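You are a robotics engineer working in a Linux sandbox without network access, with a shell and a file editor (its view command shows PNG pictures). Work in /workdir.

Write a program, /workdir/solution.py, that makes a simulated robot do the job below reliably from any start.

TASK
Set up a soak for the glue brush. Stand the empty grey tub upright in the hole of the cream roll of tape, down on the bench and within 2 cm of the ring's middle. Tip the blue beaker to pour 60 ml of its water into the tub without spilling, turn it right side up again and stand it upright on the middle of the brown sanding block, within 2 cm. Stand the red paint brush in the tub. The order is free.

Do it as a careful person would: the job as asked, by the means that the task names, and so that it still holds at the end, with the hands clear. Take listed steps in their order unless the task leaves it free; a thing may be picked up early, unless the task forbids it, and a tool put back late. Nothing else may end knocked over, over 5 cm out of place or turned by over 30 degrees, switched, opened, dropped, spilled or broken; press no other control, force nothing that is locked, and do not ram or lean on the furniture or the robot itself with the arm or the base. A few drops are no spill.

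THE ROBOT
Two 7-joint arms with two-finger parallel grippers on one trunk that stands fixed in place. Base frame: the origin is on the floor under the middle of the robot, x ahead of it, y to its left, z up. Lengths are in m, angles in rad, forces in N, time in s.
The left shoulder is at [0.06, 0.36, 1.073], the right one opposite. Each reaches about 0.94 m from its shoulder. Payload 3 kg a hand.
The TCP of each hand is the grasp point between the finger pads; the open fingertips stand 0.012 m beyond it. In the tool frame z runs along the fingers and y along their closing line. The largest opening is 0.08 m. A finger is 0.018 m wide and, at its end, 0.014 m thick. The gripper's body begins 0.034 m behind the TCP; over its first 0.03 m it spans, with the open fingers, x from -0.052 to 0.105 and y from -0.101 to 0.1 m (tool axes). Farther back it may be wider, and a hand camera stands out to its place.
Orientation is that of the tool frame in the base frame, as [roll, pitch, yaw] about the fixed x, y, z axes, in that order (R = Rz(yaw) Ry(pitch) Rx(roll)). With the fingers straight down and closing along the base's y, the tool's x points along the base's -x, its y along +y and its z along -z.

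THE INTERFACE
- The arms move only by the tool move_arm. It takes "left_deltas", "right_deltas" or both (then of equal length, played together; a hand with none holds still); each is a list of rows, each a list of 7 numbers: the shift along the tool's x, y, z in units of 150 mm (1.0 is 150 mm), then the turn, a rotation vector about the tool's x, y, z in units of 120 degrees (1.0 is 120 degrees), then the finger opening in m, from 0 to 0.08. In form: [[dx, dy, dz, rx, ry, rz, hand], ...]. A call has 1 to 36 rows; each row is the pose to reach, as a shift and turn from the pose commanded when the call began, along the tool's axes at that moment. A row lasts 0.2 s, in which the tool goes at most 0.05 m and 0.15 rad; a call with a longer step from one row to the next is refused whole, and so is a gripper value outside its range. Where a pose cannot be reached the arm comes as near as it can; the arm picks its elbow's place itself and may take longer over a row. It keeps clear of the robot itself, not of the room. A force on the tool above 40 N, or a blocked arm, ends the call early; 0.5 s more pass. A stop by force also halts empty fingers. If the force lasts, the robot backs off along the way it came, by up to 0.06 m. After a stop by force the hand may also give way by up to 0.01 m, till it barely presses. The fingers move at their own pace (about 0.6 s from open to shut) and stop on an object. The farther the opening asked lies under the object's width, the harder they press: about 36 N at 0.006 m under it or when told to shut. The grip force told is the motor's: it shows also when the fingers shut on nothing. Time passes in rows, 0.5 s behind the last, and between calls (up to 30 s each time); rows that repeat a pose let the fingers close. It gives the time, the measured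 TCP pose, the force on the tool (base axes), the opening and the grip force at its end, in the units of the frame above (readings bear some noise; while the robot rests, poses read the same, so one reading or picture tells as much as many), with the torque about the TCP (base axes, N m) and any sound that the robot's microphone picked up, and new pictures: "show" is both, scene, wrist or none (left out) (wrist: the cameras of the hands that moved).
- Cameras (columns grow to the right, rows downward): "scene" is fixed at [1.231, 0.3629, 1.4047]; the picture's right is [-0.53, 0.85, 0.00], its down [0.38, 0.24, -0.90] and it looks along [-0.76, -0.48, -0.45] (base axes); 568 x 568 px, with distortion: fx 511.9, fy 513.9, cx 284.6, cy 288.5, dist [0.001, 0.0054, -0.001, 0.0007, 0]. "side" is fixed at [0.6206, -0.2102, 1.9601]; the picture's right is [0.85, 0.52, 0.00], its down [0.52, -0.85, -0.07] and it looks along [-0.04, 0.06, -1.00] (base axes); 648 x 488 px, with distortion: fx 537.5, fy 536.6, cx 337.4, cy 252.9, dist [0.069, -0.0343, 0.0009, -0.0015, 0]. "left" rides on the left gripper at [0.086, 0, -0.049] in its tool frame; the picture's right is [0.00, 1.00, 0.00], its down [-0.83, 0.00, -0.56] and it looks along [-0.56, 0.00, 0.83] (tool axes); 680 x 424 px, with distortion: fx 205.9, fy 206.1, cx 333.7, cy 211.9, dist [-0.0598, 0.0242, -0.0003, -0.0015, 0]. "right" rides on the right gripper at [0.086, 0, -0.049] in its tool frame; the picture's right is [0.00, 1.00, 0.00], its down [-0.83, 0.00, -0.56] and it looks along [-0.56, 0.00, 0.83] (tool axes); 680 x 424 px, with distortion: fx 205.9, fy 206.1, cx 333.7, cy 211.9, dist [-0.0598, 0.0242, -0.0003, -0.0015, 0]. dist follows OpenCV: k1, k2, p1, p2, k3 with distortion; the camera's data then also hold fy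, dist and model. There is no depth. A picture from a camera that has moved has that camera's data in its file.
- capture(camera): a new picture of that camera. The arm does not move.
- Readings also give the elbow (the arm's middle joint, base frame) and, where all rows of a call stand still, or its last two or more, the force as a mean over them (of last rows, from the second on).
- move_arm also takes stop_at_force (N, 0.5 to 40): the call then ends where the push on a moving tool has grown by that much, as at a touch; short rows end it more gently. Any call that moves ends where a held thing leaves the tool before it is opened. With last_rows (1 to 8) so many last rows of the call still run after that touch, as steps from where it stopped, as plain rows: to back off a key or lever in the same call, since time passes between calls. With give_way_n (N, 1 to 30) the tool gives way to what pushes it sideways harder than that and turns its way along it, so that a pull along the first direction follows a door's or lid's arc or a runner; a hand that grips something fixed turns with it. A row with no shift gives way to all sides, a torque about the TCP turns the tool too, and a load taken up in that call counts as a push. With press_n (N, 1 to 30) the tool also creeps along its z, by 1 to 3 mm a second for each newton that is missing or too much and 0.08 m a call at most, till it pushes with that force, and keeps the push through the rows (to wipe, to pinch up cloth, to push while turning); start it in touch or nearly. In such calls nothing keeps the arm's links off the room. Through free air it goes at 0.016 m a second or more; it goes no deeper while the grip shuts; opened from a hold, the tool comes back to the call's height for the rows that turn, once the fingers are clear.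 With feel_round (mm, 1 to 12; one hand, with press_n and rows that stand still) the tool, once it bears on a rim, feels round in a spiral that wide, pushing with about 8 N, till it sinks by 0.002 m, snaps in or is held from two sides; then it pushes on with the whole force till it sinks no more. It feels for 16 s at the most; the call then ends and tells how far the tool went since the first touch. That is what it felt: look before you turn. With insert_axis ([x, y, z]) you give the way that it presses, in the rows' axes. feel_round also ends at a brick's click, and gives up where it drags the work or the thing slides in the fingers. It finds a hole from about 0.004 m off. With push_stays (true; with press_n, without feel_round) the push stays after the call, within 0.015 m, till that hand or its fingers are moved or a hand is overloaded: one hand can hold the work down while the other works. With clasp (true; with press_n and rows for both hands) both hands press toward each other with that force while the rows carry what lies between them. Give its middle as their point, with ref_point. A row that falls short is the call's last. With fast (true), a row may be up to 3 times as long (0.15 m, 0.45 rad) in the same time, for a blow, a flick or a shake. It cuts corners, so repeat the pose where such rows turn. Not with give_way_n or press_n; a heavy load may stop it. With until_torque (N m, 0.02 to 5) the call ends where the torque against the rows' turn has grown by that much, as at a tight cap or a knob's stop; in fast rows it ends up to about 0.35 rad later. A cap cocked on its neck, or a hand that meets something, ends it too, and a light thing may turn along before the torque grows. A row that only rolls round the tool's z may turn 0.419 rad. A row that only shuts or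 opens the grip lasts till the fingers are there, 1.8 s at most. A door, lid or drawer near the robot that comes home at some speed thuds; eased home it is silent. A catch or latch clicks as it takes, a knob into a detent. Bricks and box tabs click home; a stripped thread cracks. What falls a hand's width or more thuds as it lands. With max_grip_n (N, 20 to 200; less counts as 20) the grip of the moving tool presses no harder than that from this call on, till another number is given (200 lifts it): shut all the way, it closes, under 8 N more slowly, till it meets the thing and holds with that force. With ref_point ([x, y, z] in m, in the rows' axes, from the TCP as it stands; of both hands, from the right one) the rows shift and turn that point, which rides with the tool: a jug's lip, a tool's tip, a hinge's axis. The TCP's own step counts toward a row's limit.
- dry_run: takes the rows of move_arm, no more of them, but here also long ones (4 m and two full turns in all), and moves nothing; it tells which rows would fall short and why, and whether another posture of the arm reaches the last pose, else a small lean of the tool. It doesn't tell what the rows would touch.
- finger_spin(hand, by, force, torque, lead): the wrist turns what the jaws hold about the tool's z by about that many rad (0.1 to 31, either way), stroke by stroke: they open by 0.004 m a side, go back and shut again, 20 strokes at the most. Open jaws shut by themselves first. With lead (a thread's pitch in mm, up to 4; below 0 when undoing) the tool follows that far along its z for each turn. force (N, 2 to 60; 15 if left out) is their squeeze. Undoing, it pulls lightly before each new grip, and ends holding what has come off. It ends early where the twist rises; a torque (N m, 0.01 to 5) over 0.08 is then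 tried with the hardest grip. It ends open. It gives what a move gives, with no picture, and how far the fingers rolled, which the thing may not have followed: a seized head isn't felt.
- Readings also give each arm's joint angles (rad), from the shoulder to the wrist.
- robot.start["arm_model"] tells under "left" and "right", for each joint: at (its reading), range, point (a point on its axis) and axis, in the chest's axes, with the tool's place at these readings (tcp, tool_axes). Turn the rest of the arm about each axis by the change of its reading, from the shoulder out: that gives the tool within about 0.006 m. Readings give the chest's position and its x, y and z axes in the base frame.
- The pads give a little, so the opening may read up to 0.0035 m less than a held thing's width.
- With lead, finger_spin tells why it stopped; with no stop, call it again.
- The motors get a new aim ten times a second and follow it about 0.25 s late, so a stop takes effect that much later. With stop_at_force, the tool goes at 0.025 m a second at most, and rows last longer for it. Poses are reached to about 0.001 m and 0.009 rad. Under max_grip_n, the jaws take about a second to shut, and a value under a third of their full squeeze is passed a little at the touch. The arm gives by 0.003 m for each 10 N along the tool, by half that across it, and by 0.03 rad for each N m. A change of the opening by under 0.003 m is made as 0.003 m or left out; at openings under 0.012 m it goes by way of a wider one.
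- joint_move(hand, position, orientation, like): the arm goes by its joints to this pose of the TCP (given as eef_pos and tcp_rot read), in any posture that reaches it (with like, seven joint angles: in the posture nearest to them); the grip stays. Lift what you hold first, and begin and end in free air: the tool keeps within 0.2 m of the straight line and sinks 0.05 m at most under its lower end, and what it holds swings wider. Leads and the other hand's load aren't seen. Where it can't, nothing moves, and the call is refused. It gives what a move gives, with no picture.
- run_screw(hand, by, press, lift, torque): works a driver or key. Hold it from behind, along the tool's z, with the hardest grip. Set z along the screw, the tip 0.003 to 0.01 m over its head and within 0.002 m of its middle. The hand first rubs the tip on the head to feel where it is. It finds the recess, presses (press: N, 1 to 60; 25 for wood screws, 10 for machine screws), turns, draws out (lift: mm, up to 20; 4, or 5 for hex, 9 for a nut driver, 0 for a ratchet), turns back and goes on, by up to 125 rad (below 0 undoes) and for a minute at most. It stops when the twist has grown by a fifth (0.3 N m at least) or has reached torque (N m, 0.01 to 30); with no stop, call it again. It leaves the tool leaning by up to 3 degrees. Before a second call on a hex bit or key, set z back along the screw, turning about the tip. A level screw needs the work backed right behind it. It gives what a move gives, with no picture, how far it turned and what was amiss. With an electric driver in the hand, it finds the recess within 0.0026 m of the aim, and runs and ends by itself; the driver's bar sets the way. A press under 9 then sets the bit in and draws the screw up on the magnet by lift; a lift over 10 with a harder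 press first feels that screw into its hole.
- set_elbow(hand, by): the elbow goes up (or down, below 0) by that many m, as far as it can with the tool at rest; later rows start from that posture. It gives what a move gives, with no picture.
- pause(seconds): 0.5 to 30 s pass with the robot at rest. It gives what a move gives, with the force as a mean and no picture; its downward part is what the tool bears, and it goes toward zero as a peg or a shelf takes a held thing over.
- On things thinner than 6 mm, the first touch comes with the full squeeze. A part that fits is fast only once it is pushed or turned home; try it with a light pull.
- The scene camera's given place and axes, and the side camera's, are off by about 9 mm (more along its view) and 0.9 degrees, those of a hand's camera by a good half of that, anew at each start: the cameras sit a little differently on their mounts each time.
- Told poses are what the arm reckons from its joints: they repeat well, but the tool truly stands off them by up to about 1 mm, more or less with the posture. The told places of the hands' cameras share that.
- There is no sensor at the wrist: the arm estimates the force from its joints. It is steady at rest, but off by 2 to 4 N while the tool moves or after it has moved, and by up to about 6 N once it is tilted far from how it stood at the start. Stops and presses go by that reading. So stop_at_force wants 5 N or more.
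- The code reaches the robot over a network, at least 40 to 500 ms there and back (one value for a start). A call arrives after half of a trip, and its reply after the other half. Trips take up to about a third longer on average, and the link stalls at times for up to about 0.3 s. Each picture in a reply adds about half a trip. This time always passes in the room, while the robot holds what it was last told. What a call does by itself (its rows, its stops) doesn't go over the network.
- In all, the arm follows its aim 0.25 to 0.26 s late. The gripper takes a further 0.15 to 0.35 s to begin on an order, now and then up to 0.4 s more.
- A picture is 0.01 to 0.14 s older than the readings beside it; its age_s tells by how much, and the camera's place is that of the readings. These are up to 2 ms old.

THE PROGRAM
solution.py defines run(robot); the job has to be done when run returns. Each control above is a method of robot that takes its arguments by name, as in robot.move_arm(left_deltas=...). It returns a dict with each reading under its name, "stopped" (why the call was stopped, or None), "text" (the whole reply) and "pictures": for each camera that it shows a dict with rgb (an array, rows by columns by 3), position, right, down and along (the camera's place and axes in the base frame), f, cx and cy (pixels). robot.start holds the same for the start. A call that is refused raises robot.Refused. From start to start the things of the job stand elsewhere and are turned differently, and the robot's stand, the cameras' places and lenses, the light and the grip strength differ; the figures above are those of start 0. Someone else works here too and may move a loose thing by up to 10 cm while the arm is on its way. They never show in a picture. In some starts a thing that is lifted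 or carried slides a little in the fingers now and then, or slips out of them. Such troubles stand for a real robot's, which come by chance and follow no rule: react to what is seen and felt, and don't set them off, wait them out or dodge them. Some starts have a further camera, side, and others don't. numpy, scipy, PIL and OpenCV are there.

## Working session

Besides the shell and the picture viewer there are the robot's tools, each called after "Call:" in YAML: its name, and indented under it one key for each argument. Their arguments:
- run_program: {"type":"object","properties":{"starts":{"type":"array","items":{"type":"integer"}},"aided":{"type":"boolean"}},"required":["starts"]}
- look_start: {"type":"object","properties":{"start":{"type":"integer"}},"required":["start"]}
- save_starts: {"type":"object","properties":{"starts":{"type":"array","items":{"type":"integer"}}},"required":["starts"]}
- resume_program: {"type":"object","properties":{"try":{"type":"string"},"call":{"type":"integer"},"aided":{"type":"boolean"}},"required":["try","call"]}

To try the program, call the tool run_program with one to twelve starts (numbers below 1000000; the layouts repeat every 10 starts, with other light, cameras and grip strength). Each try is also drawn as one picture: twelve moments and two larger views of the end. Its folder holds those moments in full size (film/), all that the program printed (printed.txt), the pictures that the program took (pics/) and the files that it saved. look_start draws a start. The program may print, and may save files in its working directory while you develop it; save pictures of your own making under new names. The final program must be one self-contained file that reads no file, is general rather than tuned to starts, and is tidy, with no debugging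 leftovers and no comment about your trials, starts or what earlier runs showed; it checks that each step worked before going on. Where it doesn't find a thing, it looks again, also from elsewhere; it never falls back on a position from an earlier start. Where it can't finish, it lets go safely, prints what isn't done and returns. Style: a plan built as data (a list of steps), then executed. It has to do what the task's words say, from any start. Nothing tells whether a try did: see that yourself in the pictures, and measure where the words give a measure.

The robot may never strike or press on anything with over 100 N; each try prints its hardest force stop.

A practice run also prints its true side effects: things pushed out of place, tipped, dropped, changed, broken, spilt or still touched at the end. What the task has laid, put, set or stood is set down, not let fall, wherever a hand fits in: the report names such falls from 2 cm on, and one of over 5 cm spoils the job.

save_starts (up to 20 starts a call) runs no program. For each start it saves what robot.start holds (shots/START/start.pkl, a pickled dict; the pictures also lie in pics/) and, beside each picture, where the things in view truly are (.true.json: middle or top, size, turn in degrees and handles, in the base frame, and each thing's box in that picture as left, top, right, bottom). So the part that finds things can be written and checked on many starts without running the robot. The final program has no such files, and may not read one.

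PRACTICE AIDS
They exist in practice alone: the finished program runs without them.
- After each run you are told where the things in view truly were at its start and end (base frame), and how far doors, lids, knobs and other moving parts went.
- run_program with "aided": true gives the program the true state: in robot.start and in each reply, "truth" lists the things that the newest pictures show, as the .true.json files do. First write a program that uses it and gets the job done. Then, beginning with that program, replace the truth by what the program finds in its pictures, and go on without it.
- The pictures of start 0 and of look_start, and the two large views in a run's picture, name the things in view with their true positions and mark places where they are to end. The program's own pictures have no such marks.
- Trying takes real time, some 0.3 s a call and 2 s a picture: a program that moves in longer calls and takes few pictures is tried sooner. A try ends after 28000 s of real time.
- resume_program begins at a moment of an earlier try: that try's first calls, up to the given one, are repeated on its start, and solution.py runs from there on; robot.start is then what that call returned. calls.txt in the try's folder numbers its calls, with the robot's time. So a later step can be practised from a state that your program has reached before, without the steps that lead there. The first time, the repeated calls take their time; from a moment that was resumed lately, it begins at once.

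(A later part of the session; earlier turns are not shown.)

```bash
cd /workdir; mkdir -p v; python3 -c "
import pickle, cv2, numpy as np
for cam,(w,h) in dict(scene=(380,380),side=(400,300)).items():
    ims=[]
    for i in range(10):
        s=pickle.load(open(f'shots/{i}/start.pkl','rb'))
        p=s['pictures'].get(cam)
        im=cv2.resize(p['rgb'][:,:,::-1],(w,h),interpolation=cv2.INTER_AREA) if p else np.zeros((h,w,3),np.uint8)
        im=im.copy(); cv2.putText(im,str(i),(5,20),0,0.7,(0,255,0),2)
        ims.append(im)
    ims+= [np.zeros_like(ims[0])]*2
    cv2.imwrite(f'v/{cam}.png',np.vstack([np.hstack(ims[k:k+4]) for k in (0,4,8)]))
"
```

```text
(no output)
```

View /workdir/v/scene.png

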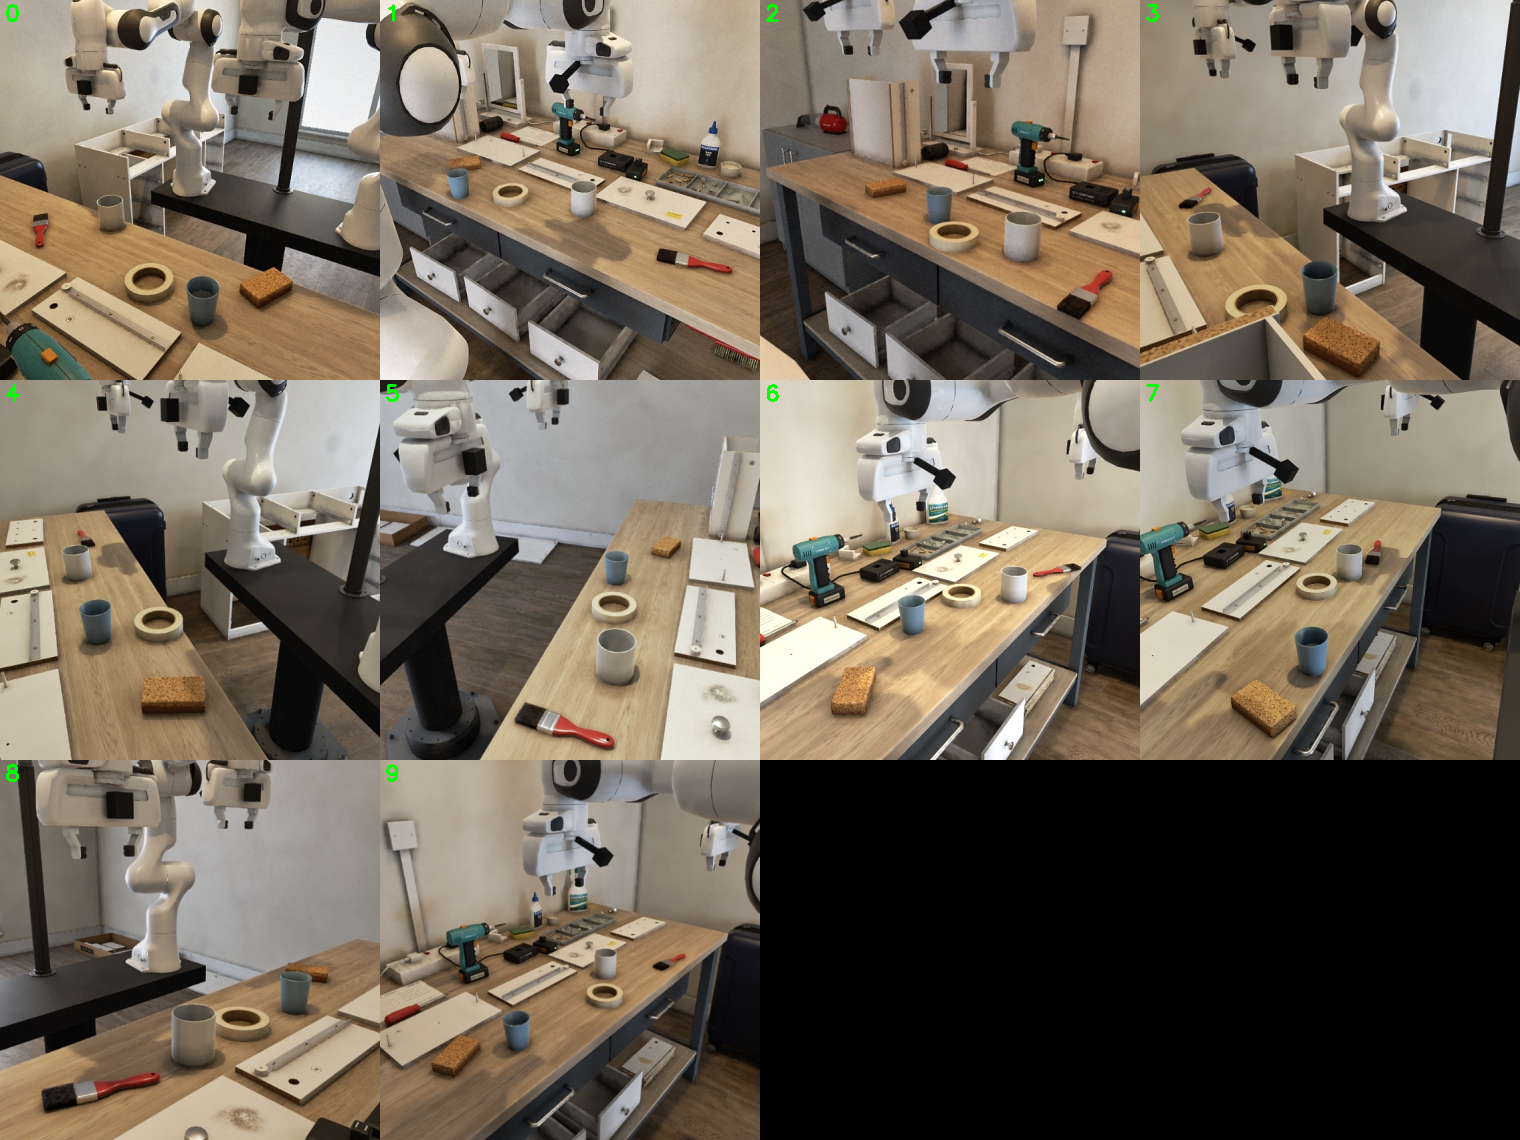

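View /workdir/v/side.png

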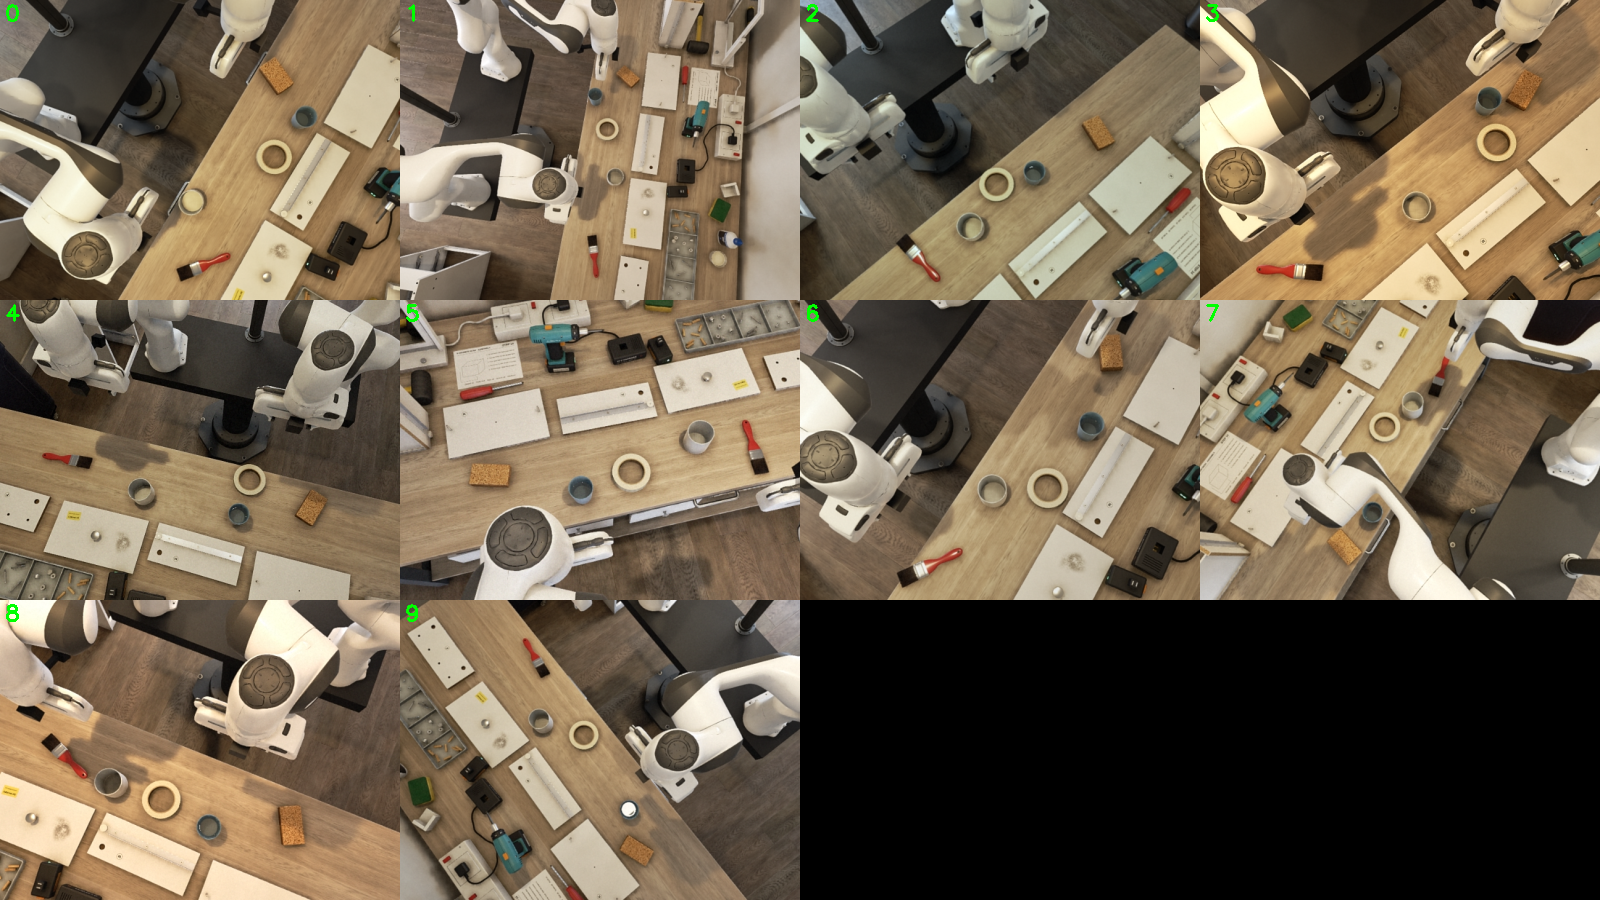

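```bash
cd /workdir; cat > solution.py <<'EOF'
import numpy as np, pickle
from scipy.spatial.transform import Rotation as Rot

def down(yaw, lean=0.0):
    # tool x points along heading yaw when the fingers point down; lean tips the fingers toward the heading
    h=np.array([np.cos(yaw),np.sin(yaw),0]); up=np.array([0,0,1.])
    z=-up*np.cos(lean)+h*np.sin(lean); x=h*np.cos(lean)+up*np.sin(lean)
    return np.column_stack([x,np.cross(z,x),z])

class Arm:
    def __init__(s,robot,hand):
        s.robot,s.hand=robot,hand; s.read(robot.start); s.p,s.R=s.mp.copy(),s.mR.copy(); s.open=0.08
    def read(s,r):
        s.r=r; s.mp=np.array(r[s.hand+'_eef_pos']); s.mR=Rot.from_euler('xyz',r[s.hand+'_tcp_rot']).as_matrix()
    def go(s,p,R,v=0.04,w=0.12,**kw):
        p=np.array(p,float); d=s.R.T@(p-s.p); rv=Rot.from_matrix(s.R.T@R).as_rotvec()
        n=max(1,int(np.ceil(max(np.linalg.norm(d)/v,np.linalg.norm(rv)/w))))
        rows=[[*(d*k/n/0.15),*(rv*k/n/np.radians(120)),s.open] for k in range(1,n+1)]
        r=s.robot.move_arm(**{s.hand+'_deltas':rows},**kw); s.read(r); s.p,s.R=p,R
        print('go',np.round(p,4),'err',np.round((s.mp-p)*1000,1),np.round(Rot.from_matrix(R.T@s.mR).as_rotvec(),4),r['stopped'],r[s.hand+'_joint angles'],r['t'])
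        return r

def run(robot):
    T={t['name']:t for t in robot.start['truth']}
    print(robot.start['truth'])
    L=Arm(robot,'left')
    b=np.array(T['water beaker']['centre'])
    r=L.go([b[0]-0.03,b[1],1.05],down(np.pi),show='wrist')
    print(r['text']); print(r.get('truth'))
    r=L.go([b[0]+0.03,b[1],1.0],down(np.pi,np.radians(20)),show='wrist')
    r=L.go([b[0]+0.03,b[1],0.98],down(np.pi,np.radians(0)),show='wrist')
    r=L.go([0.749,-0.042,0.96],down(np.pi,np.radians(0)),show='wrist')
    print(r.get('truth'))
    r=robot.dry_run(left_deltas=[[0,0,0,0,0,1.4,0.08]])
    print(r)
    r=robot.capture(camera='left'); print({k:v for k,v in r.items() if k not in('pictures','truth')})
    r=robot.pause(seconds=2); print(r['text'])
    Rr=Arm(robot,'right')
    t=np.array(T['glue tub']['centre'])
    r=Rr.go([t[0]+0.02,t[1],1.0],down(np.pi),show='wrist')
    t=np.array(T['paint brush']['centre'])
    r=Rr.go([t[0]+0.02,t[1],0.97],down(np.pi),show='wrist')
EOF
```

```text
(no output)
```

Call:
run_program:
  starts: [0]
  aided: true

```text
start 0: the program ran to its end; ended at 14 s after 9 calls; force stops 0; side effects: none; picture: runs/002_start0/film.png
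truly, at the start (base frame, m): glue tub middle [0.594, -0.304, 0.893], turned 177.0 degrees; workbench top top [0.952, -0.05, 0.85], turned -180.0 degrees; water beaker middle [0.763, 0.109, 0.89], turned -119.0 degrees; sanding block middle [0.619, 0.197, 0.865], turned 156.0 degrees; paint brush middle [0.732, -0.461, 0.857], turned -128.0 degrees
truly, at the end (base frame, m): glue tub middle [0.594, -0.304, 0.893], turned 177.0 degrees; workbench top top [0.952, -0.05, 0.85], turned -180.0 degrees; water beaker middle [0.763, 0.109, 0.89], turned -119.0 degrees; sanding block middle [0.619, 0.197, 0.865], turned 156.0 degrees; paint brush middle [0.732, -0.461, 0.857], turned -128.0 degrees; masking tape middle [0.749, -0.042, 0.862], turned -180.0 degrees; inspection sticker middle [0.873, -0.485, 0.862], turned -83.0 degrees; runner screw middle [0.87, -0.05, 0.86], turned -91.0 degrees; drawer runner middle [0.871, -0.05, 0.867], turned -91.0 degrees; runner side panel middle [0.89, -0.05, 0.856], turned -91.0 degrees; drawer knob middle [0.917, -0.385, 0.871], turned -89.0 degrees; runner screw middle [0.872, 0.06, 0.86], turned -91.0 degrees; plain drawer front middle [0.917, -0.385, 0.856], turned -89.0 degrees; side panel runner roller middle [0.868, -0.186, 0.868], turned to 0.0 degrees (shut 0.0, open 360.0); right bench drawer middle [0.756, -0.33, 0.729], slid to 0.0 (shut 0.0, open 0.38); cam bolt middle [0.924, 0.16, 0.874], turned -89.0 degrees
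truly, parts that move: left bench drawer slides from 0 (shut) to 380 (open) mm: 0 at the start, 0 to 0 on the way, 0 at the end; direction switch slides from 0 (shut) to 12 (open) mm: 0 at the start, 0 to 0 on the way, 0 at the end; clutch collar turns from 0 (shut) to 315 (open) degrees: 315 at the start, 315 to 315 on the way, 315 at the end; screwdriver trigger slides from 0 (shut) to 7 (open) mm: -0 at the start, -0 to -0 on the way, -0 at the end; side panel runner roller turns from 0 (shut) to 360 (open) degrees: 0 at the start, 0 to 0 on the way, 0 at the end; screwdriver bit turns from 0 (shut) to 360 (open) degrees: 0 at the start, 0 to 0 on the way, 0 at the end; right bench drawer slides from 0 (shut) to 380 (open) mm: 0 at the start, 0 to 0 on the way, 0 at the end
0.867], 'size': [0.296, 0.02, 0.01], 'yaw': -91.0, 'tilt': 0, 'foot_top_z': [0.862, 0.873]}, {'name': 'runner side panel', 'centre': [0.89, -0.05, 0.856], 'size': [0.3, 0.125, 0.012], 'yaw': -91.0, 'tilt': 0, 'foot_top_z': [0.85, 0.862]}, {'name': 'runner screw', 'centre': [0.872, 0.06, 0.86], 'size': [0.008, 0.008, 0.013], 'yaw': -91.0, 'tilt': 0, 'foot_top_z': [0.853, 0.866]}, {'name': 'side panel runner roller', 'centre': [0.868, -0.186, 0.868], 'moves': 'turns', 'axis': [0.01, 0.0, 1.0], 'pivot': [0.868, -0.186, 0.868], 'now': 0.0, 'shut_open': [0.0, 360.0]}, {'name': 'cam bolt', 'centre': [0.924, 0.16, 0.874], 'size': [0.006, 0.006, 0.043], 'yaw': -89.0, 'tilt': 0, 'foot_top_z': [0.852, 0.895]}, {'name': 'screwdriver bit', 'centre': [1.068, -0.029, 1.018], 'moves': 'turns', 'axis': [-0.14, -0.99, 0.0], 'pivot': [1.082, 0.07, 1.018], 'now': 0.0, 'shut_open': [0.0, 360.0]}, {'name': 'clutch collar', 'centre': [1.072, 0.0, 1.018], 'moves': 'turns', 'axis': [0.14, 0.99, 0.0], 'pivot': [1.073, 0.003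, 1.018], 'now': 315.0, 'shut_open': [0.0, 315.0]}, {'name': 'screwdriver trigger', 'centre': [1.079, 0.045, 0.976], 'moves': 'slides', 'axis': [0.14, 0.99, 0.0], 'now': -0.0, 'shut_open': [0.0, 0.007]}, {'name': 'left bench drawer', 'centre': [0.756, 0.23, 0.729], 'handles': [[0.54, 0.23, 0.75]], 'moves': 'slides', 'axis': [-1.0, 0.0, 0.0], 'now': 0.0, 'shut_open': [0.0, 0.38]}], 'pictures': {}}
{'stopped': None, 'text': 'taken', 'taken': ''}
t: 10.8
left_eef_pos: [0.7278, -0.0417, 0.9762]
left_tcp_rot: [-3.14, 0.157, 3.141]
left_ft_force: [1.8, -1.4, -0.6]
left_mean force: [1.88, -1.36, -0.67]
left_moment: [0.01, 0.13, -0.03]
left_opening: 0.08
left_gripper_force: 0.1
left_joint angles: [0.548, 0.766, 0.016, 1.206, -0.106, 1.037, 0.607]
left_elbow: [0.2971, 0.2139, 1.2431]
right_eef_pos: [0.5139, -0.3981, 1.1808]
right_tcp_rot: [-3.142, 0.0, -3.142]
right_ft_force: [0.2, 2.4, 0.3]
right_mean force: [0.19, 2.41, 0.27]
right_moment: [-0.27, 0.03, 0.1]
right_opening: 0.08
right_gripper_force: 0.1
right_joint angles: [-0.063, -0.332, -0.017, 2.142, -0.005, 1.332, -0.079]
right_elbow: [0.035, -0.36, 1.3991]
chest position: [-0.0, 0.0, 1.073]
chest axes: [[1.0, 0.0, 0.0], [0.0, 1.0, 0.0], [0.0, 0.0, 1.0]]
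go [ 0.614 -0.304  1.   ] err [ 0.2  0.6 -0.2] [-0.0004  0.002   0.0004] None [0.017, 0.108, 0.086, 2.126, -0.012, 0.909, 0.11] 12.6
go [ 0.752 -0.461  0.97 ] err [0.  0.4 0.4] [-0.0016  0.002  -0.0016] None [-0.141, 0.56, -0.003, 1.531, 0.003, 1.052, -0.148] 14.4
```

```bash
cd /workdir; ls runs/002_start0 runs/002_start0/pics; cut -c1-400 runs/002_start0/printed.txt | grep -v "^right_\|^chest"; cat runs/002_start0/calls.txt | cut -c1-200
```

```text
runs/002_start0:
calls.txt
film
film.png
pics
printed.txt
solution.py

runs/002_start0/pics:
000_left.json
000_left.png
000_right.json
000_right.png
000_scene.json
000_scene.png
000_side.json
000_side.png
001_left.json
001_left.png
002_left.json
002_left.png
004_left.json
004_left.png
005_left.json
005_left.png
007_left.json
007_left.png
010_right.json
010_right.png
011_right.json
011_right.png
[{'name': 'glue tub', 'centre': [0.594, -0.304, 0.893], 'size': [0.076, 0.075, 0.085], 'yaw': 177.0, 'tilt': 0, 'foot_top_z': [0.85, 0.935]}, {'name': 'workbench top', 'top': [0.952, -0.05, 0.85], 'size': [0.77, 1.77], 'yaw': -180.0}, {'name': 'water beaker', 'centre': [0.763, 0.109, 0.89], 'size': [0.068, 0.066, 0.08], 'yaw': -119.0, 'tilt': 0, 'foot_top_z': [0.85, 0.93]}, {'name': 'sanding block
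go [0.733 0.109 1.05 ] err [0.1 0.4 1.3] [ 0.0016 -0.001  -0.0004] None [0.342, 0.564, 0.019, 1.314, -0.01, 1.262, 0.361] 2.9
t: 2.9
left_eef_pos: [0.7331, 0.1094, 1.0513]
left_tcp_rot: [-3.14, 0.001, 3.142]
left_ft_force: [0.7, -1.0, -2.3]
left_moment: [0.1, 0.16, 0.01]
left_opening: 0.08
left_gripper_force: 0.1
left_joint angles: [0.342, 0.564, 0.019, 1.314, -0.01, 1.262, 0.361]
left_elbow: [0.284, 0.278, 1.2959]
left joints allow a turn about the tool's z of: [4.189, -1.745]
[{'name': 'glue tub', 'centre': [0.594, -0.304, 0.893], 'size': [0.076, 0.075, 0.085], 'yaw': 177.0, 'tilt': 0, 'foot_top_z': [0.85, 0.935]}, {'name': 'workbench top', 'top': [0.952, -0.05, 0.85], 'size': [0.77, 1.77], 'yaw': -180.0}, {'name': 'water beaker', 'centre': [0.763, 0.109, 0.89], 'size': [0.068, 0.066, 0.08], 'yaw': -119.0, 'tilt': 0, 'foot_top_z': [0.85, 0.93]}, {'name': 'sanding block
go [0.793 0.109 1.   ] err [-28.5   0.5  21.7] [-0.0004 -0.1531  0.0035] None [0.312, 1.059, 0.038, 0.504, 0.03, 1.763, 0.333] 5.3
go [0.793 0.109 0.98 ] err [-24.7  -0.1  21.8] [-0.0007 -0.154  -0.0016] None [0.354, 0.623, -0.005, 1.384, -0.059, 0.99, 0.38] 6.7
go [ 0.749 -0.042  0.96 ] err [-20.9   0.6  16.7] [-0.0009 -0.159  -0.0036] None [0.55, 0.768, 0.012, 1.203, -0.108, 1.038, 0.609] 8.1
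[{'name': 'glue tub', 'centre': [0.594, -0.304, 0.893], 'size': [0.076, 0.075, 0.085], 'yaw': 177.0, 'tilt': 0, 'foot_top_z': [0.85, 0.935]}, {'name': 'workbench top', 'top': [0.952, -0.05, 0.85], 'size': [0.77, 1.77], 'yaw': -180.0}, {'name': 'water beaker', 'centre': [0.763, 0.109, 0.89], 'size': [0.068, 0.066, 0.08], 'yaw': -119.0, 'tilt': 0, 'foot_top_z': [0.85, 0.93]}, {'name': 'sanding block
{'stopped': None, 'text': 'every row is in reach', 'every row is in reach': '', 'truth': [{'name': 'glue tub', 'centre': [0.594, -0.304, 0.893], 'size': [0.076, 0.075, 0.085], 'yaw': 177.0, 'tilt': 0, 'foot_top_z': [0.85, 0.935]}, {'name': 'workbench top', 'top': [0.952, -0.05, 0.85], 'size': [0.77, 1.77], 'yaw': -180.0}, {'name': 'water beaker', 'centre': [0.763, 0.109, 0.89], 'size': [0.068, 0.0
{'stopped': None, 'text': 'taken', 'taken': ''}
t: 10.8
left_eef_pos: [0.7278, -0.0417, 0.9762]
left_tcp_rot: [-3.14, 0.157, 3.141]
left_ft_force: [1.8, -1.4, -0.6]
left_mean force: [1.88, -1.36, -0.67]
left_moment: [0.01, 0.13, -0.03]
left_opening: 0.08
left_gripper_force: 0.1
left_joint angles: [0.548, 0.766, 0.016, 1.206, -0.106, 1.037, 0.607]
left_elbow: [0.2971, 0.2139, 1.2431]
go [ 0.614 -0.304  1.   ] err [ 0.2  0.6 -0.2] [-0.0004  0.002   0.0004] None [0.017, 0.108, 0.086, 2.126, -0.012, 0.909, 0.11] 12.6
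go [ 0.752 -0.461  0.97 ] err [0.  0.4 0.4] [-0.0016  0.002  -0.0016] None [-0.141, 0.56, -0.003, 1.531, 0.003, 1.052, -0.148] 14.4
1 2.9 s move_arm
2 5.3 s move_arm
3 6.7 s move_arm
4 8.1 s move_arm
5 8.2 s dry_run
6 8.2 s capture
7 10.8 s pause
8 12.6 s move_arm
9 14.4 s move_arm
```

```bash
cd /workdir; cat > mont.py <<'EOF'
import sys,cv2,numpy as np
# usage: mont.py out cols scale files...
out,cols,sc=sys.argv[1],int(sys.argv[2]),float(sys.argv[3])
ims=[]
for f in sys.argv[4:]:
    im=cv2.imread(f); im=cv2.resize(im,None,fx=sc,fy=sc,interpolation=cv2.INTER_CUBIC if sc>1 else cv2.INTER_AREA)
    cv2.putText(im,f.split('/')[-1][:-4],(5,15),0,0.5,(0,255,0),1); ims.append(im)
h=max(i.shape[0] for i in ims); w=max(i.shape[1] for i in ims)
ims=[cv2.copyMakeBorder(i,0,h-i.shape[0],0,w-i.shape[1],0) for i in ims]
while len(ims)%cols: ims.append(np.zeros_like(ims[0]))
cv2.imwrite(out,np.vstack([np.hstack(ims[k:k+cols]) for k in range(0,len(ims),cols)]))
EOF
P=runs/002_start0/pics; python3 mont.py v/a.png 2 1.15 $P/001_left.png $P/002_left.png $P/004_left.png $P/005_left.png $P/010_right.png $P/011_right.png
```

```text
(no output)
```

View /workdir/v/a.png

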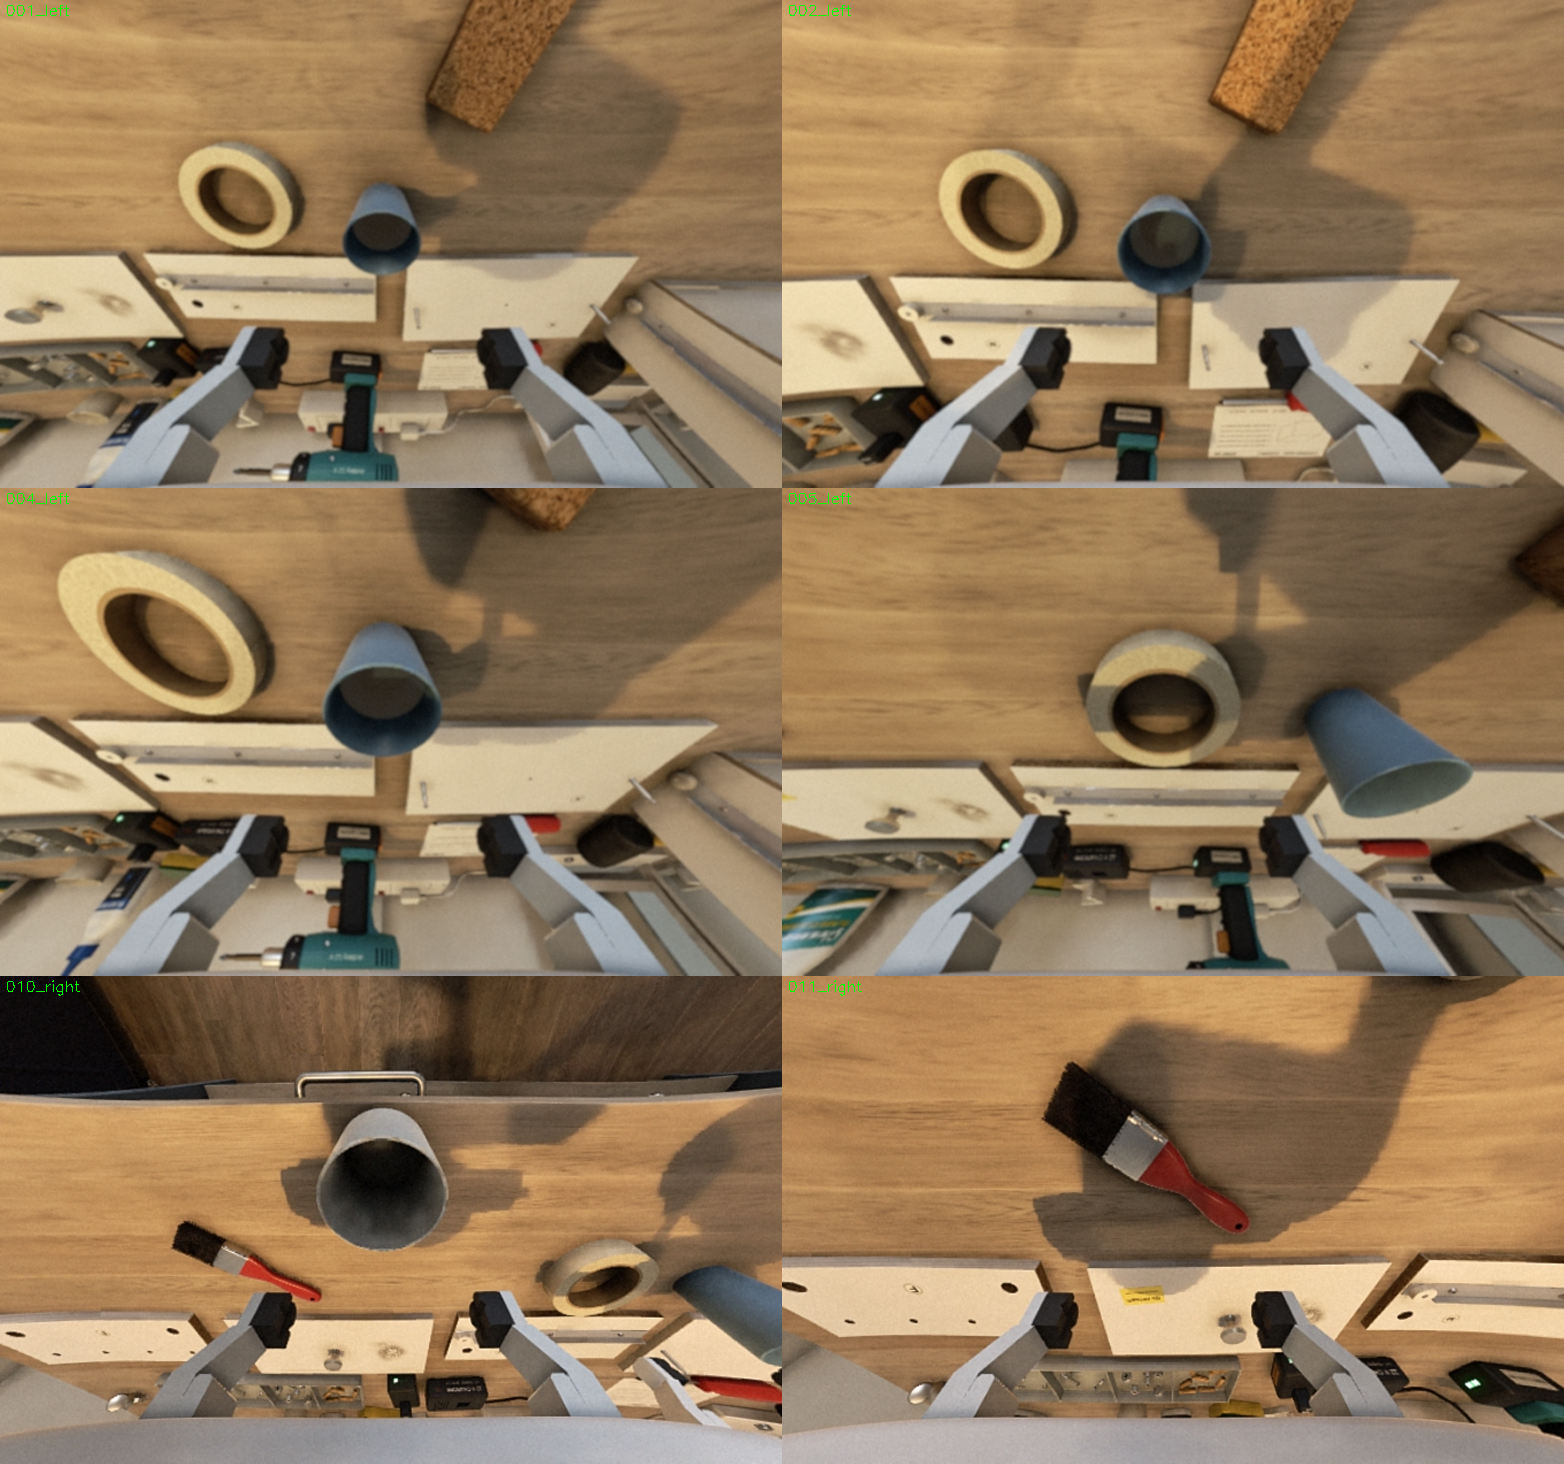

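```bash
cd /workdir; cat > kin.py <<'EOF'
import numpy as np, pickle
from scipy.spatial.transform import Rotation as Rot
def down(yaw, lean=0.0):
    h=np.array([np.cos(yaw),np.sin(yaw),0]); up=np.array([0,0,1.])
    z=-up*np.cos(lean)+h*np.sin(lean); x=h*np.cos(lean)+up*np.sin(lean)
    return np.column_stack([x,np.cross(z,x),z])
def rod(a,t):
    K=np.array([[0,-a[2],a[1]],[a[2],0,-a[0]],[-a[1],a[0],0]])
    return np.eye(3)+np.sin(t)*K+(1-np.cos(t))*K@K
class Kin:
    def __init__(s,start,hand):
        m=start['arm_model'][hand]; c=np.array(start['chest position'])
        s.q0=np.array(m['at']); s.lo,s.hi=np.array(m['range']).T
        s.P=np.array(m['point'])+c; s.A=np.array(m['axis']); s.A/=np.linalg.norm(s.A,axis=1)[:,None]
        s.tcp=np.array(m['tcp'])+c; s.R=np.array(m['tool_axes']).T
    def fk(s,q):
        R=np.eye(3); t=np.zeros(3); P=[];A=[]
        for p,a,d in zip(s.P,s.A,q-s.q0):
            P.append(R@p+t); A.append(R@a); Q=rod(a,d); t=t+R@(p-Q@p); R=R@Q
        return R@s.tcp+t,R@s.R,np.array(P),np.array(A)
    def ik(s,p,R,q,it=40):
        q=q.copy()
        for _ in range(it):
            pp,RR,P,A=s.fk(q); e=np.r_[p-pp,0.3*Rot.from_matrix(R@RR.T).as_rotvec()]
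            if np.linalg.norm(e)<3e-4: break
            J=np.vstack([np.cross(A,pp-P).T,0.3*A.T])
            w=np.clip(np.minimum(q-s.lo,s.hi-q)/0.4,0.02,1)
            d=w*(J.T@np.linalg.solve((J*w)@J.T+1e-4*np.eye(6),e))
            d*=min(1,0.3/np.abs(d).max())
            q=np.clip(q+d,s.lo,s.hi)
        return q,np.linalg.norm(e)
EOF
cat > t1.py <<'EOF'
from kin import *
s=pickle.load(open('shots/0/start.pkl','rb')); K=Kin(s,'left')
for ring in [(0.749,-0.042),(0.80,-0.05),(0.553,0.117),(0.687,0.105)]:
  print('ring',ring)
  for hd in range(60,-150,-15):
    yaw=np.radians(hd); h=np.array([np.cos(yaw),np.sin(yaw),0])
    out=[]
    for j7 in (-3.0,1.5):
        q=np.array([0.3,0.6,0,1.3,0,1.3,j7]); worst=0; mm=9; m4=9
        for lean in (60,45,30,15,0,-15):
            p=np.array([*ring,0.985])-h*0.03
            q,e=K.ik(p,down(yaw,np.radians(lean)),q,80); worst=max(worst,e); mm=min(mm,np.minimum(q-K.lo,K.hi-q).min()); m4=min(m4,q[3])
            if lean==60: qa=q
        out.append(f'e={worst*1000:5.1f} marg={mm:.2f} q4={m4:.2f} {np.round(qa,1)}')
    print(hd,' | '.join(out))
EOF
python3 t1.py
```

```text
ring (0.749, -0.042)
60 e= 24.0 marg=0.23 q4=0.34 [ 1.   1.4 -1.   0.4  0.   1.6 -1.5] | e=733.0 marg=0.00 q4=1.04 [ 1.4  1.7 -2.2  1.5  1.2  1.2  2.1]
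45 e=  6.1 marg=0.21 q4=0.31 [ 1.   1.  -0.5  1.1 -0.7  1.2 -1.3] | e=647.9 marg=0.00 q4=0.98 [ 1.5  1.7 -2.   1.6  1.3  1.   2.1]
30 e= 13.1 marg=0.16 q4=0.26 [ 1.1  0.8 -0.6  1.4 -0.9  0.8 -1.3] | e=341.4 marg=0.00 q4=0.81 [ 1.2  1.2 -0.9  0.8  2.9 -0.6  1.6]
15 e= 20.5 marg=0.24 q4=0.35 [ 1.2  0.7 -0.7  1.6 -1.   0.5 -1.3] | e=318.6 marg=0.00 q4=0.50 [ 1.   1.3 -0.7  0.6  2.9 -0.6  1.3]
0 e= 26.2 marg=0.30 q4=0.40 [ 1.3  0.9 -1.   1.7 -0.9  0.  -1.4] | e=376.4 marg=0.00 q4=0.72 [ 1.   1.  -0.3  1.1  2.1 -0.6  1.6]
-15 e= 29.1 marg=0.25 q4=0.43 [ 1.3  0.8 -0.9  1.9 -0.3 -0.3 -2.2] | e=388.3 marg=0.00 q4=0.80 [ 0.5  0.8  0.4  1.6  1.1 -0.6  2.1]
-30 e= 29.8 marg=0.15 q4=0.44 [ 0.6  0.6 -0.1  1.9 -0.1 -0.4 -3. ] | e=389.6 marg=0.00 q4=0.83 [-0.   0.9  0.9  1.7  0.8 -0.6  1.9]
-45 e= 29.1 marg=0.01 q4=0.43 [-0.1  0.8  0.7  1.9 -0.1 -0.3 -3.6] | e=386.6 marg=0.00 q4=0.78 [ 0.1  0.7  0.6  1.5  2.1 -0.   0.6]
-60 e= 28.4 marg=0.00 q4=0.40 [-0.4  1.1  1.   1.8 -0.6 -0.  -3.6] | e= 66.0 marg=0.00 q4=0.46 [0.  0.7 0.6 1.7 1.4 0.2 1.1]
-75 e= 25.9 marg=0.00 q4=0.35 [-0.6  1.7  1.6  1.6 -1.3  0.6 -3.6] | e= 24.6 marg=0.00 q4=0.31 [0.  0.7 0.5 1.6 1.2 0.6 1.2]
-90 e= 98.2 marg=0.00 q4=0.74 [-0.5  1.7  1.8  1.5 -1.2  0.9 -3.6] | e= 13.3 marg=0.00 q4=0.27 [0.  0.8 0.4 1.4 1.  0.9 1.3]
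-105 e=177.3 marg=0.00 q4=0.78 [-0.4  1.7  2.   1.2 -1.1  1.3 -3.6] | e=  6.3 marg=0.21 q4=0.31 [0.1 1.  0.4 1.1 0.8 1.2 1.3]
-120 e=249.7 marg=0.00 q4=0.84 [-0.1  1.7  2.3  0.9 -1.3  1.6 -3.6] | e= 17.3 marg=0.10 q4=0.21 [ 0.2  1.5  1.   0.2 -0.   1.7  1.5]
-135 e=322.5 marg=0.00 q4=0.61 [ 0.1  1.7  2.6  0.6 -1.4  1.9 -3.6] | e= 72.7 marg=0.41 q4=0.52 [-0.1  1.3  1.   0.7  0.   1.7  1.3]
ring (0.8, -0.05)
60 e= 61.3 marg=0.38 q4=0.67 [ 1.1  1.4 -1.   0.7 -0.   1.5 -1.5] | e=707.1 marg=0.00 q4=0.82 [ 1.2  1.7 -2.5  1.3  1.3  1.5  2.1]
45 e= 52.6 marg=0.21 q4=0.32 [ 0.9  1.5 -1.   0.3 -0.   1.4 -1.6] | e=619.7 marg=0.00 q4=0.80 [ 1.3  1.7 -2.2  1.4  1.3  1.1  2.1]
30 e= 58.1 marg=0.21 q4=0.31 [ 1.   1.  -0.6  1.1 -0.7  0.9 -1.4] | e=425.7 marg=0.00 q4=0.73 [ 0.9  1.2 -0.2  0.7  2.1 -0.6  1.7]
15 e= 60.2 marg=0.12 q4=0.22 [ 1.1  0.9 -0.7  1.4 -0.8  0.5 -1.5] | e=369.1 marg=0.00 q4=0.37 [ 0.8  1.3 -0.2  0.4  2.4 -0.6  1.3]
0 e= 68.9 marg=0.29 q4=0.40 [ 1.2  0.9 -0.9  1.5 -0.7  0.1 -1.7] | e=371.3 marg=0.00 q4=0.73 [ 0.9  1.2 -0.6  0.7  2.7 -0.6  1.2]
-15 e= 70.2 marg=0.34 q4=0.51 [ 1.   0.9 -0.7  1.6 -0.3 -0.2 -2.3] | e=316.9 marg=0.00 q4=0.60 [ 1.   0.9 -0.4  1.3  1.6 -0.2  2.1]
-30 e= 71.9 marg=0.25 q4=0.54 [ 0.5  0.8  0.   1.7 -0.1 -0.3 -3.1] | e=230.6 marg=0.00 q4=0.52 [ 0.2  0.9  0.6  1.5  0.9 -0.4  2. ]
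-45 e= 69.1 marg=0.00 q4=0.49 [-0.1  0.9  0.7  1.6 -0.1 -0.2 -3.6] | e=186.2 marg=0.00 q4=0.69 [-0.   0.9  0.8  1.5  1.2 -0.2  1.3]
-60 e= 75.6 marg=0.00 q4=0.38 [-0.4  1.2  1.1  1.5 -0.7  0.1 -3.6] | e=127.0 marg=0.00 q4=0.30 [0.1 0.8 0.5 1.5 1.2 0.3 1.4]
-75 e=120.2 marg=0.00 q4=0.63 [-0.4  1.7  1.7  1.4 -1.2  0.7 -3.6] | e=110.8 marg=0.00 q4=0.60 [0.1 0.8 0.4 1.4 1.  0.6 1.4]
-90 e=133.8 marg=0.00 q4=0.70 [-0.3  1.7  1.9  1.2 -1.2  1.  -3.6] | e= 59.2 marg=0.00 q4=0.33 [0.1 1.  0.4 1.1 0.9 1.  1.4]
-105 e=215.7 marg=0.00 q4=0.67 [-0.1  1.7  2.2  0.8 -1.3  1.4 -3.6] | e= 47.3 marg=0.10 q4=0.21 [ 0.2  1.5  1.   0.2 -0.   1.5  1.6]
-120 e=277.2 marg=0.00 q4=0.60 [ 0.   1.7  2.5  0.6 -1.4  1.7 -3.6] | e= 67.0 marg=0.38 q4=0.70 [-0.1  1.3  1.   0.7  0.   1.5  1.5]
-135 e=346.6 marg=0.00 q4=0.49 [ 0.1  1.7  2.7  0.5 -1.6  1.9 -3.6] | e=121.1 marg=0.41 q4=0.70 [-0.1  1.3  1.   0.7  0.   1.7  1.3]
ring (0.553, 0.117)
60 e=  0.3 marg=0.86 q4=2.04 [ 1.   0.3 -0.2  2.  -1.   1.4 -0.8] | e=253.7 marg=0.00 q4=1.37 [ 1.5  1.  -1.   1.4  2.9 -0.6  1.9]
45 e=  0.3 marg=0.79 q4=2.13 [ 0.9  0.2 -0.1  2.2 -1.2  1.2 -0.8] | e=250.2 marg=0.00 q4=1.40 [ 1.6  1.  -1.1  1.6  2.9 -0.6  1.8]
30 e=  0.0 marg=0.66 q4=2.10 [ 0.8  0.1 -0.1  2.4 -1.4  1.  -0.8] | e=278.6 marg=0.00 q4=1.38 [ 1.8  1.  -1.2  1.9  2.9 -0.6  1.7]
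15 e=  0.1 marg=0.55 q4=2.08 [ 0.7 -0.  -0.1  2.5 -1.7  0.8 -0.8] | e=303.2 marg=0.00 q4=1.35 [ 2.   0.9 -1.2  2.2  2.4 -0.3  2.1]
0 e=  0.3 marg=0.52 q4=2.07 [ 0.6 -0.1 -0.1  2.5 -2.1  0.5 -0.7] | e=321.9 marg=0.00 q4=1.34 [-0.5  0.5  1.4  2.6  1.  -0.6  2.1]
-15 e=  0.2 marg=0.23 q4=2.06 [ 0.5 -0.1 -0.1  2.5 -2.6  0.4 -0.4] | e=333.0 marg=0.00 q4=1.33 [ 2.2  0.7 -1.6  2.4  2.9  0.3  1. ]
-30 e= 79.7 marg=0.00 q4=2.06 [-0.5  0.2  0.9  2.8  0.  -0.6 -3.3] | e=335.2 marg=0.00 q4=1.32 [-0.6 -0.1  1.1  2.5  2.9  0.3  0.3]
-45 e= 17.8 marg=0.00 q4=2.06 [-1.   0.5  1.3  2.7 -0.3 -0.6 -3.6] | e=  0.3 marg=0.00 q4=1.97 [ 0.2 -0.1  0.2  2.5  2.3  0.4  0.6]
-60 e=  0.2 marg=0.00 q4=2.07 [-1.2  0.8  1.3  2.6 -0.7 -0.3 -3.6] | e=  0.3 marg=0.00 q4=2.04 [ 0.1 -0.   0.2  2.5  1.9  0.7  0.8]
-75 e=  0.3 marg=0.00 q4=2.06 [-1.3  1.5  1.4  2.5 -1.2  0.4 -3.6] | e=  0.2 marg=0.00 q4=2.09 [0.  0.  0.2 2.4 1.6 0.9 0.8]
-90 e= 72.7 marg=0.00 q4=2.00 [-1.3  1.7  1.5  2.3 -1.1  0.9 -3.6] | e=  0.2 marg=0.00 q4=2.12 [-0.1  0.1  0.2  2.3  1.3  1.1  0.8]
-105 e=143.7 marg=0.00 q4=2.03 [-1.2  1.7  1.6  2.2 -1.   1.1 -3.6] | e=  0.3 marg=0.08 q4=2.14 [-0.1  0.2  0.2  2.1  1.1  1.3  0.8]
-120 e=200.5 marg=0.00 q4=2.01 [-1.1  1.7  1.7  2.  -1.   1.4 -3.6] | e=  0.3 marg=0.32 q4=1.94 [-0.1  0.4  0.2  1.9  0.9  1.4  0.8]
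-135 e=249.5 marg=0.00 q4=1.83 [-0.9  1.7  1.9  1.8 -0.9  1.6 -3.6] | e=  0.2 marg=0.57 q4=1.72 [-0.1  0.5  0.3  1.7  0.7  1.6  0.8]
ring (0.687, 0.105)
60 e=  0.2 marg=1.09 q4=1.61 [ 1.   0.6 -0.4  1.6 -0.8  1.2 -1. ] | e=626.8 marg=0.00 q4=1.59 [ 1.8  1.7 -1.7  2.   1.3  0.9  2.1]
45 e=  0.3 marg=1.19 q4=1.58 [ 1.   0.5 -0.5  1.8 -1.1  1.  -1. ] | e=346.3 marg=0.00 q4=0.76 [ 1.2  1.2 -0.9  1.   2.9 -0.6  1.6]
30 e=  0.1 marg=1.03 q4=1.54 [ 1.1  0.4 -0.5  2.  -1.3  0.7 -1. ] | e=369.8 marg=0.00 q4=0.75 [ 1.3  1.1 -1.   1.3  2.9 -0.6  1.5]
15 e=  0.2 marg=0.94 q4=1.51 [ 1.1  0.4 -0.7  2.1 -1.6  0.5 -0.9] | e=389.4 marg=0.00 q4=0.75 [ 1.4  0.8 -0.8  1.8  2.1 -0.4  2.1]
0 e=  0.1 marg=0.06 q4=1.49 [ 1.6  1.1 -1.5  2.2 -0.8 -0.5 -1.3] | e=403.4 marg=0.00 q4=0.75 [ 0.   0.6  0.8  2.1  1.  -0.6  2.1]
-15 e= 13.4 marg=0.00 q4=1.48 [ 1.   0.5 -0.7  2.3  0.  -0.6 -2.8] | e=410.6 marg=0.00 q4=0.75 [-0.4  0.7  1.1  2.2  0.7 -0.6  2.1]
-30 e= 11.4 marg=0.00 q4=1.48 [-0.3  0.5  0.7  2.3  0.  -0.6 -3.5] | e=410.4 marg=0.00 q4=0.75 [0.3 0.3 0.1 2.  2.7 0.2 0.3]
-45 e=  0.3 marg=0.00 q4=1.49 [-0.7  0.7  1.   2.3 -0.3 -0.4 -3.6] | e=  8.2 marg=0.00 q4=1.40 [-0.   0.3  0.4  2.1  2.1  0.3  0.7]
-60 e=  0.1 marg=0.00 q4=1.50 [-1.   1.1  1.2  2.2 -0.8 -0.  -3.6] | e=  0.3 marg=0.00 q4=1.48 [-0.1  0.3  0.4  2.1  1.7  0.6  0.9]
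-75 e= 22.0 marg=0.00 q4=1.45 [-1.1  1.7  1.6  2.  -1.2  0.7 -3.6] | e=  0.2 marg=0.00 q4=1.55 [-0.1  0.4  0.3  2.   1.4  0.8  1. ]
-90 e=101.8 marg=0.00 q4=1.49 [-1.   1.7  1.7  1.9 -1.1  1.  -3.6] | e=  0.3 marg=0.01 q4=1.58 [-0.1  0.5  0.3  1.8  1.1  1.1  1. ]
-105 e=168.4 marg=0.00 q4=1.54 [-0.9  1.7  1.8  1.7 -1.   1.3 -3.6] | e=  0.2 marg=0.24 q4=1.60 [-0.1  0.6  0.3  1.6  0.9  1.3  1. ]
-120 e=229.0 marg=0.00 q4=1.46 [-0.7  1.7  2.   1.5 -1.   1.6 -3.6] | e=  0.2 marg=0.49 q4=1.29 [-0.1  0.8  0.3  1.3  0.7  1.6  1. ]
-135 e=287.8 marg=0.00 q4=1.22 [-0.4  1.7  2.3  1.2 -1.1  1.9 -3.6] | e=  0.2 marg=0.64 q4=0.77 [-0.   1.1  0.3  0.8  0.6  1.9  1. ]
```

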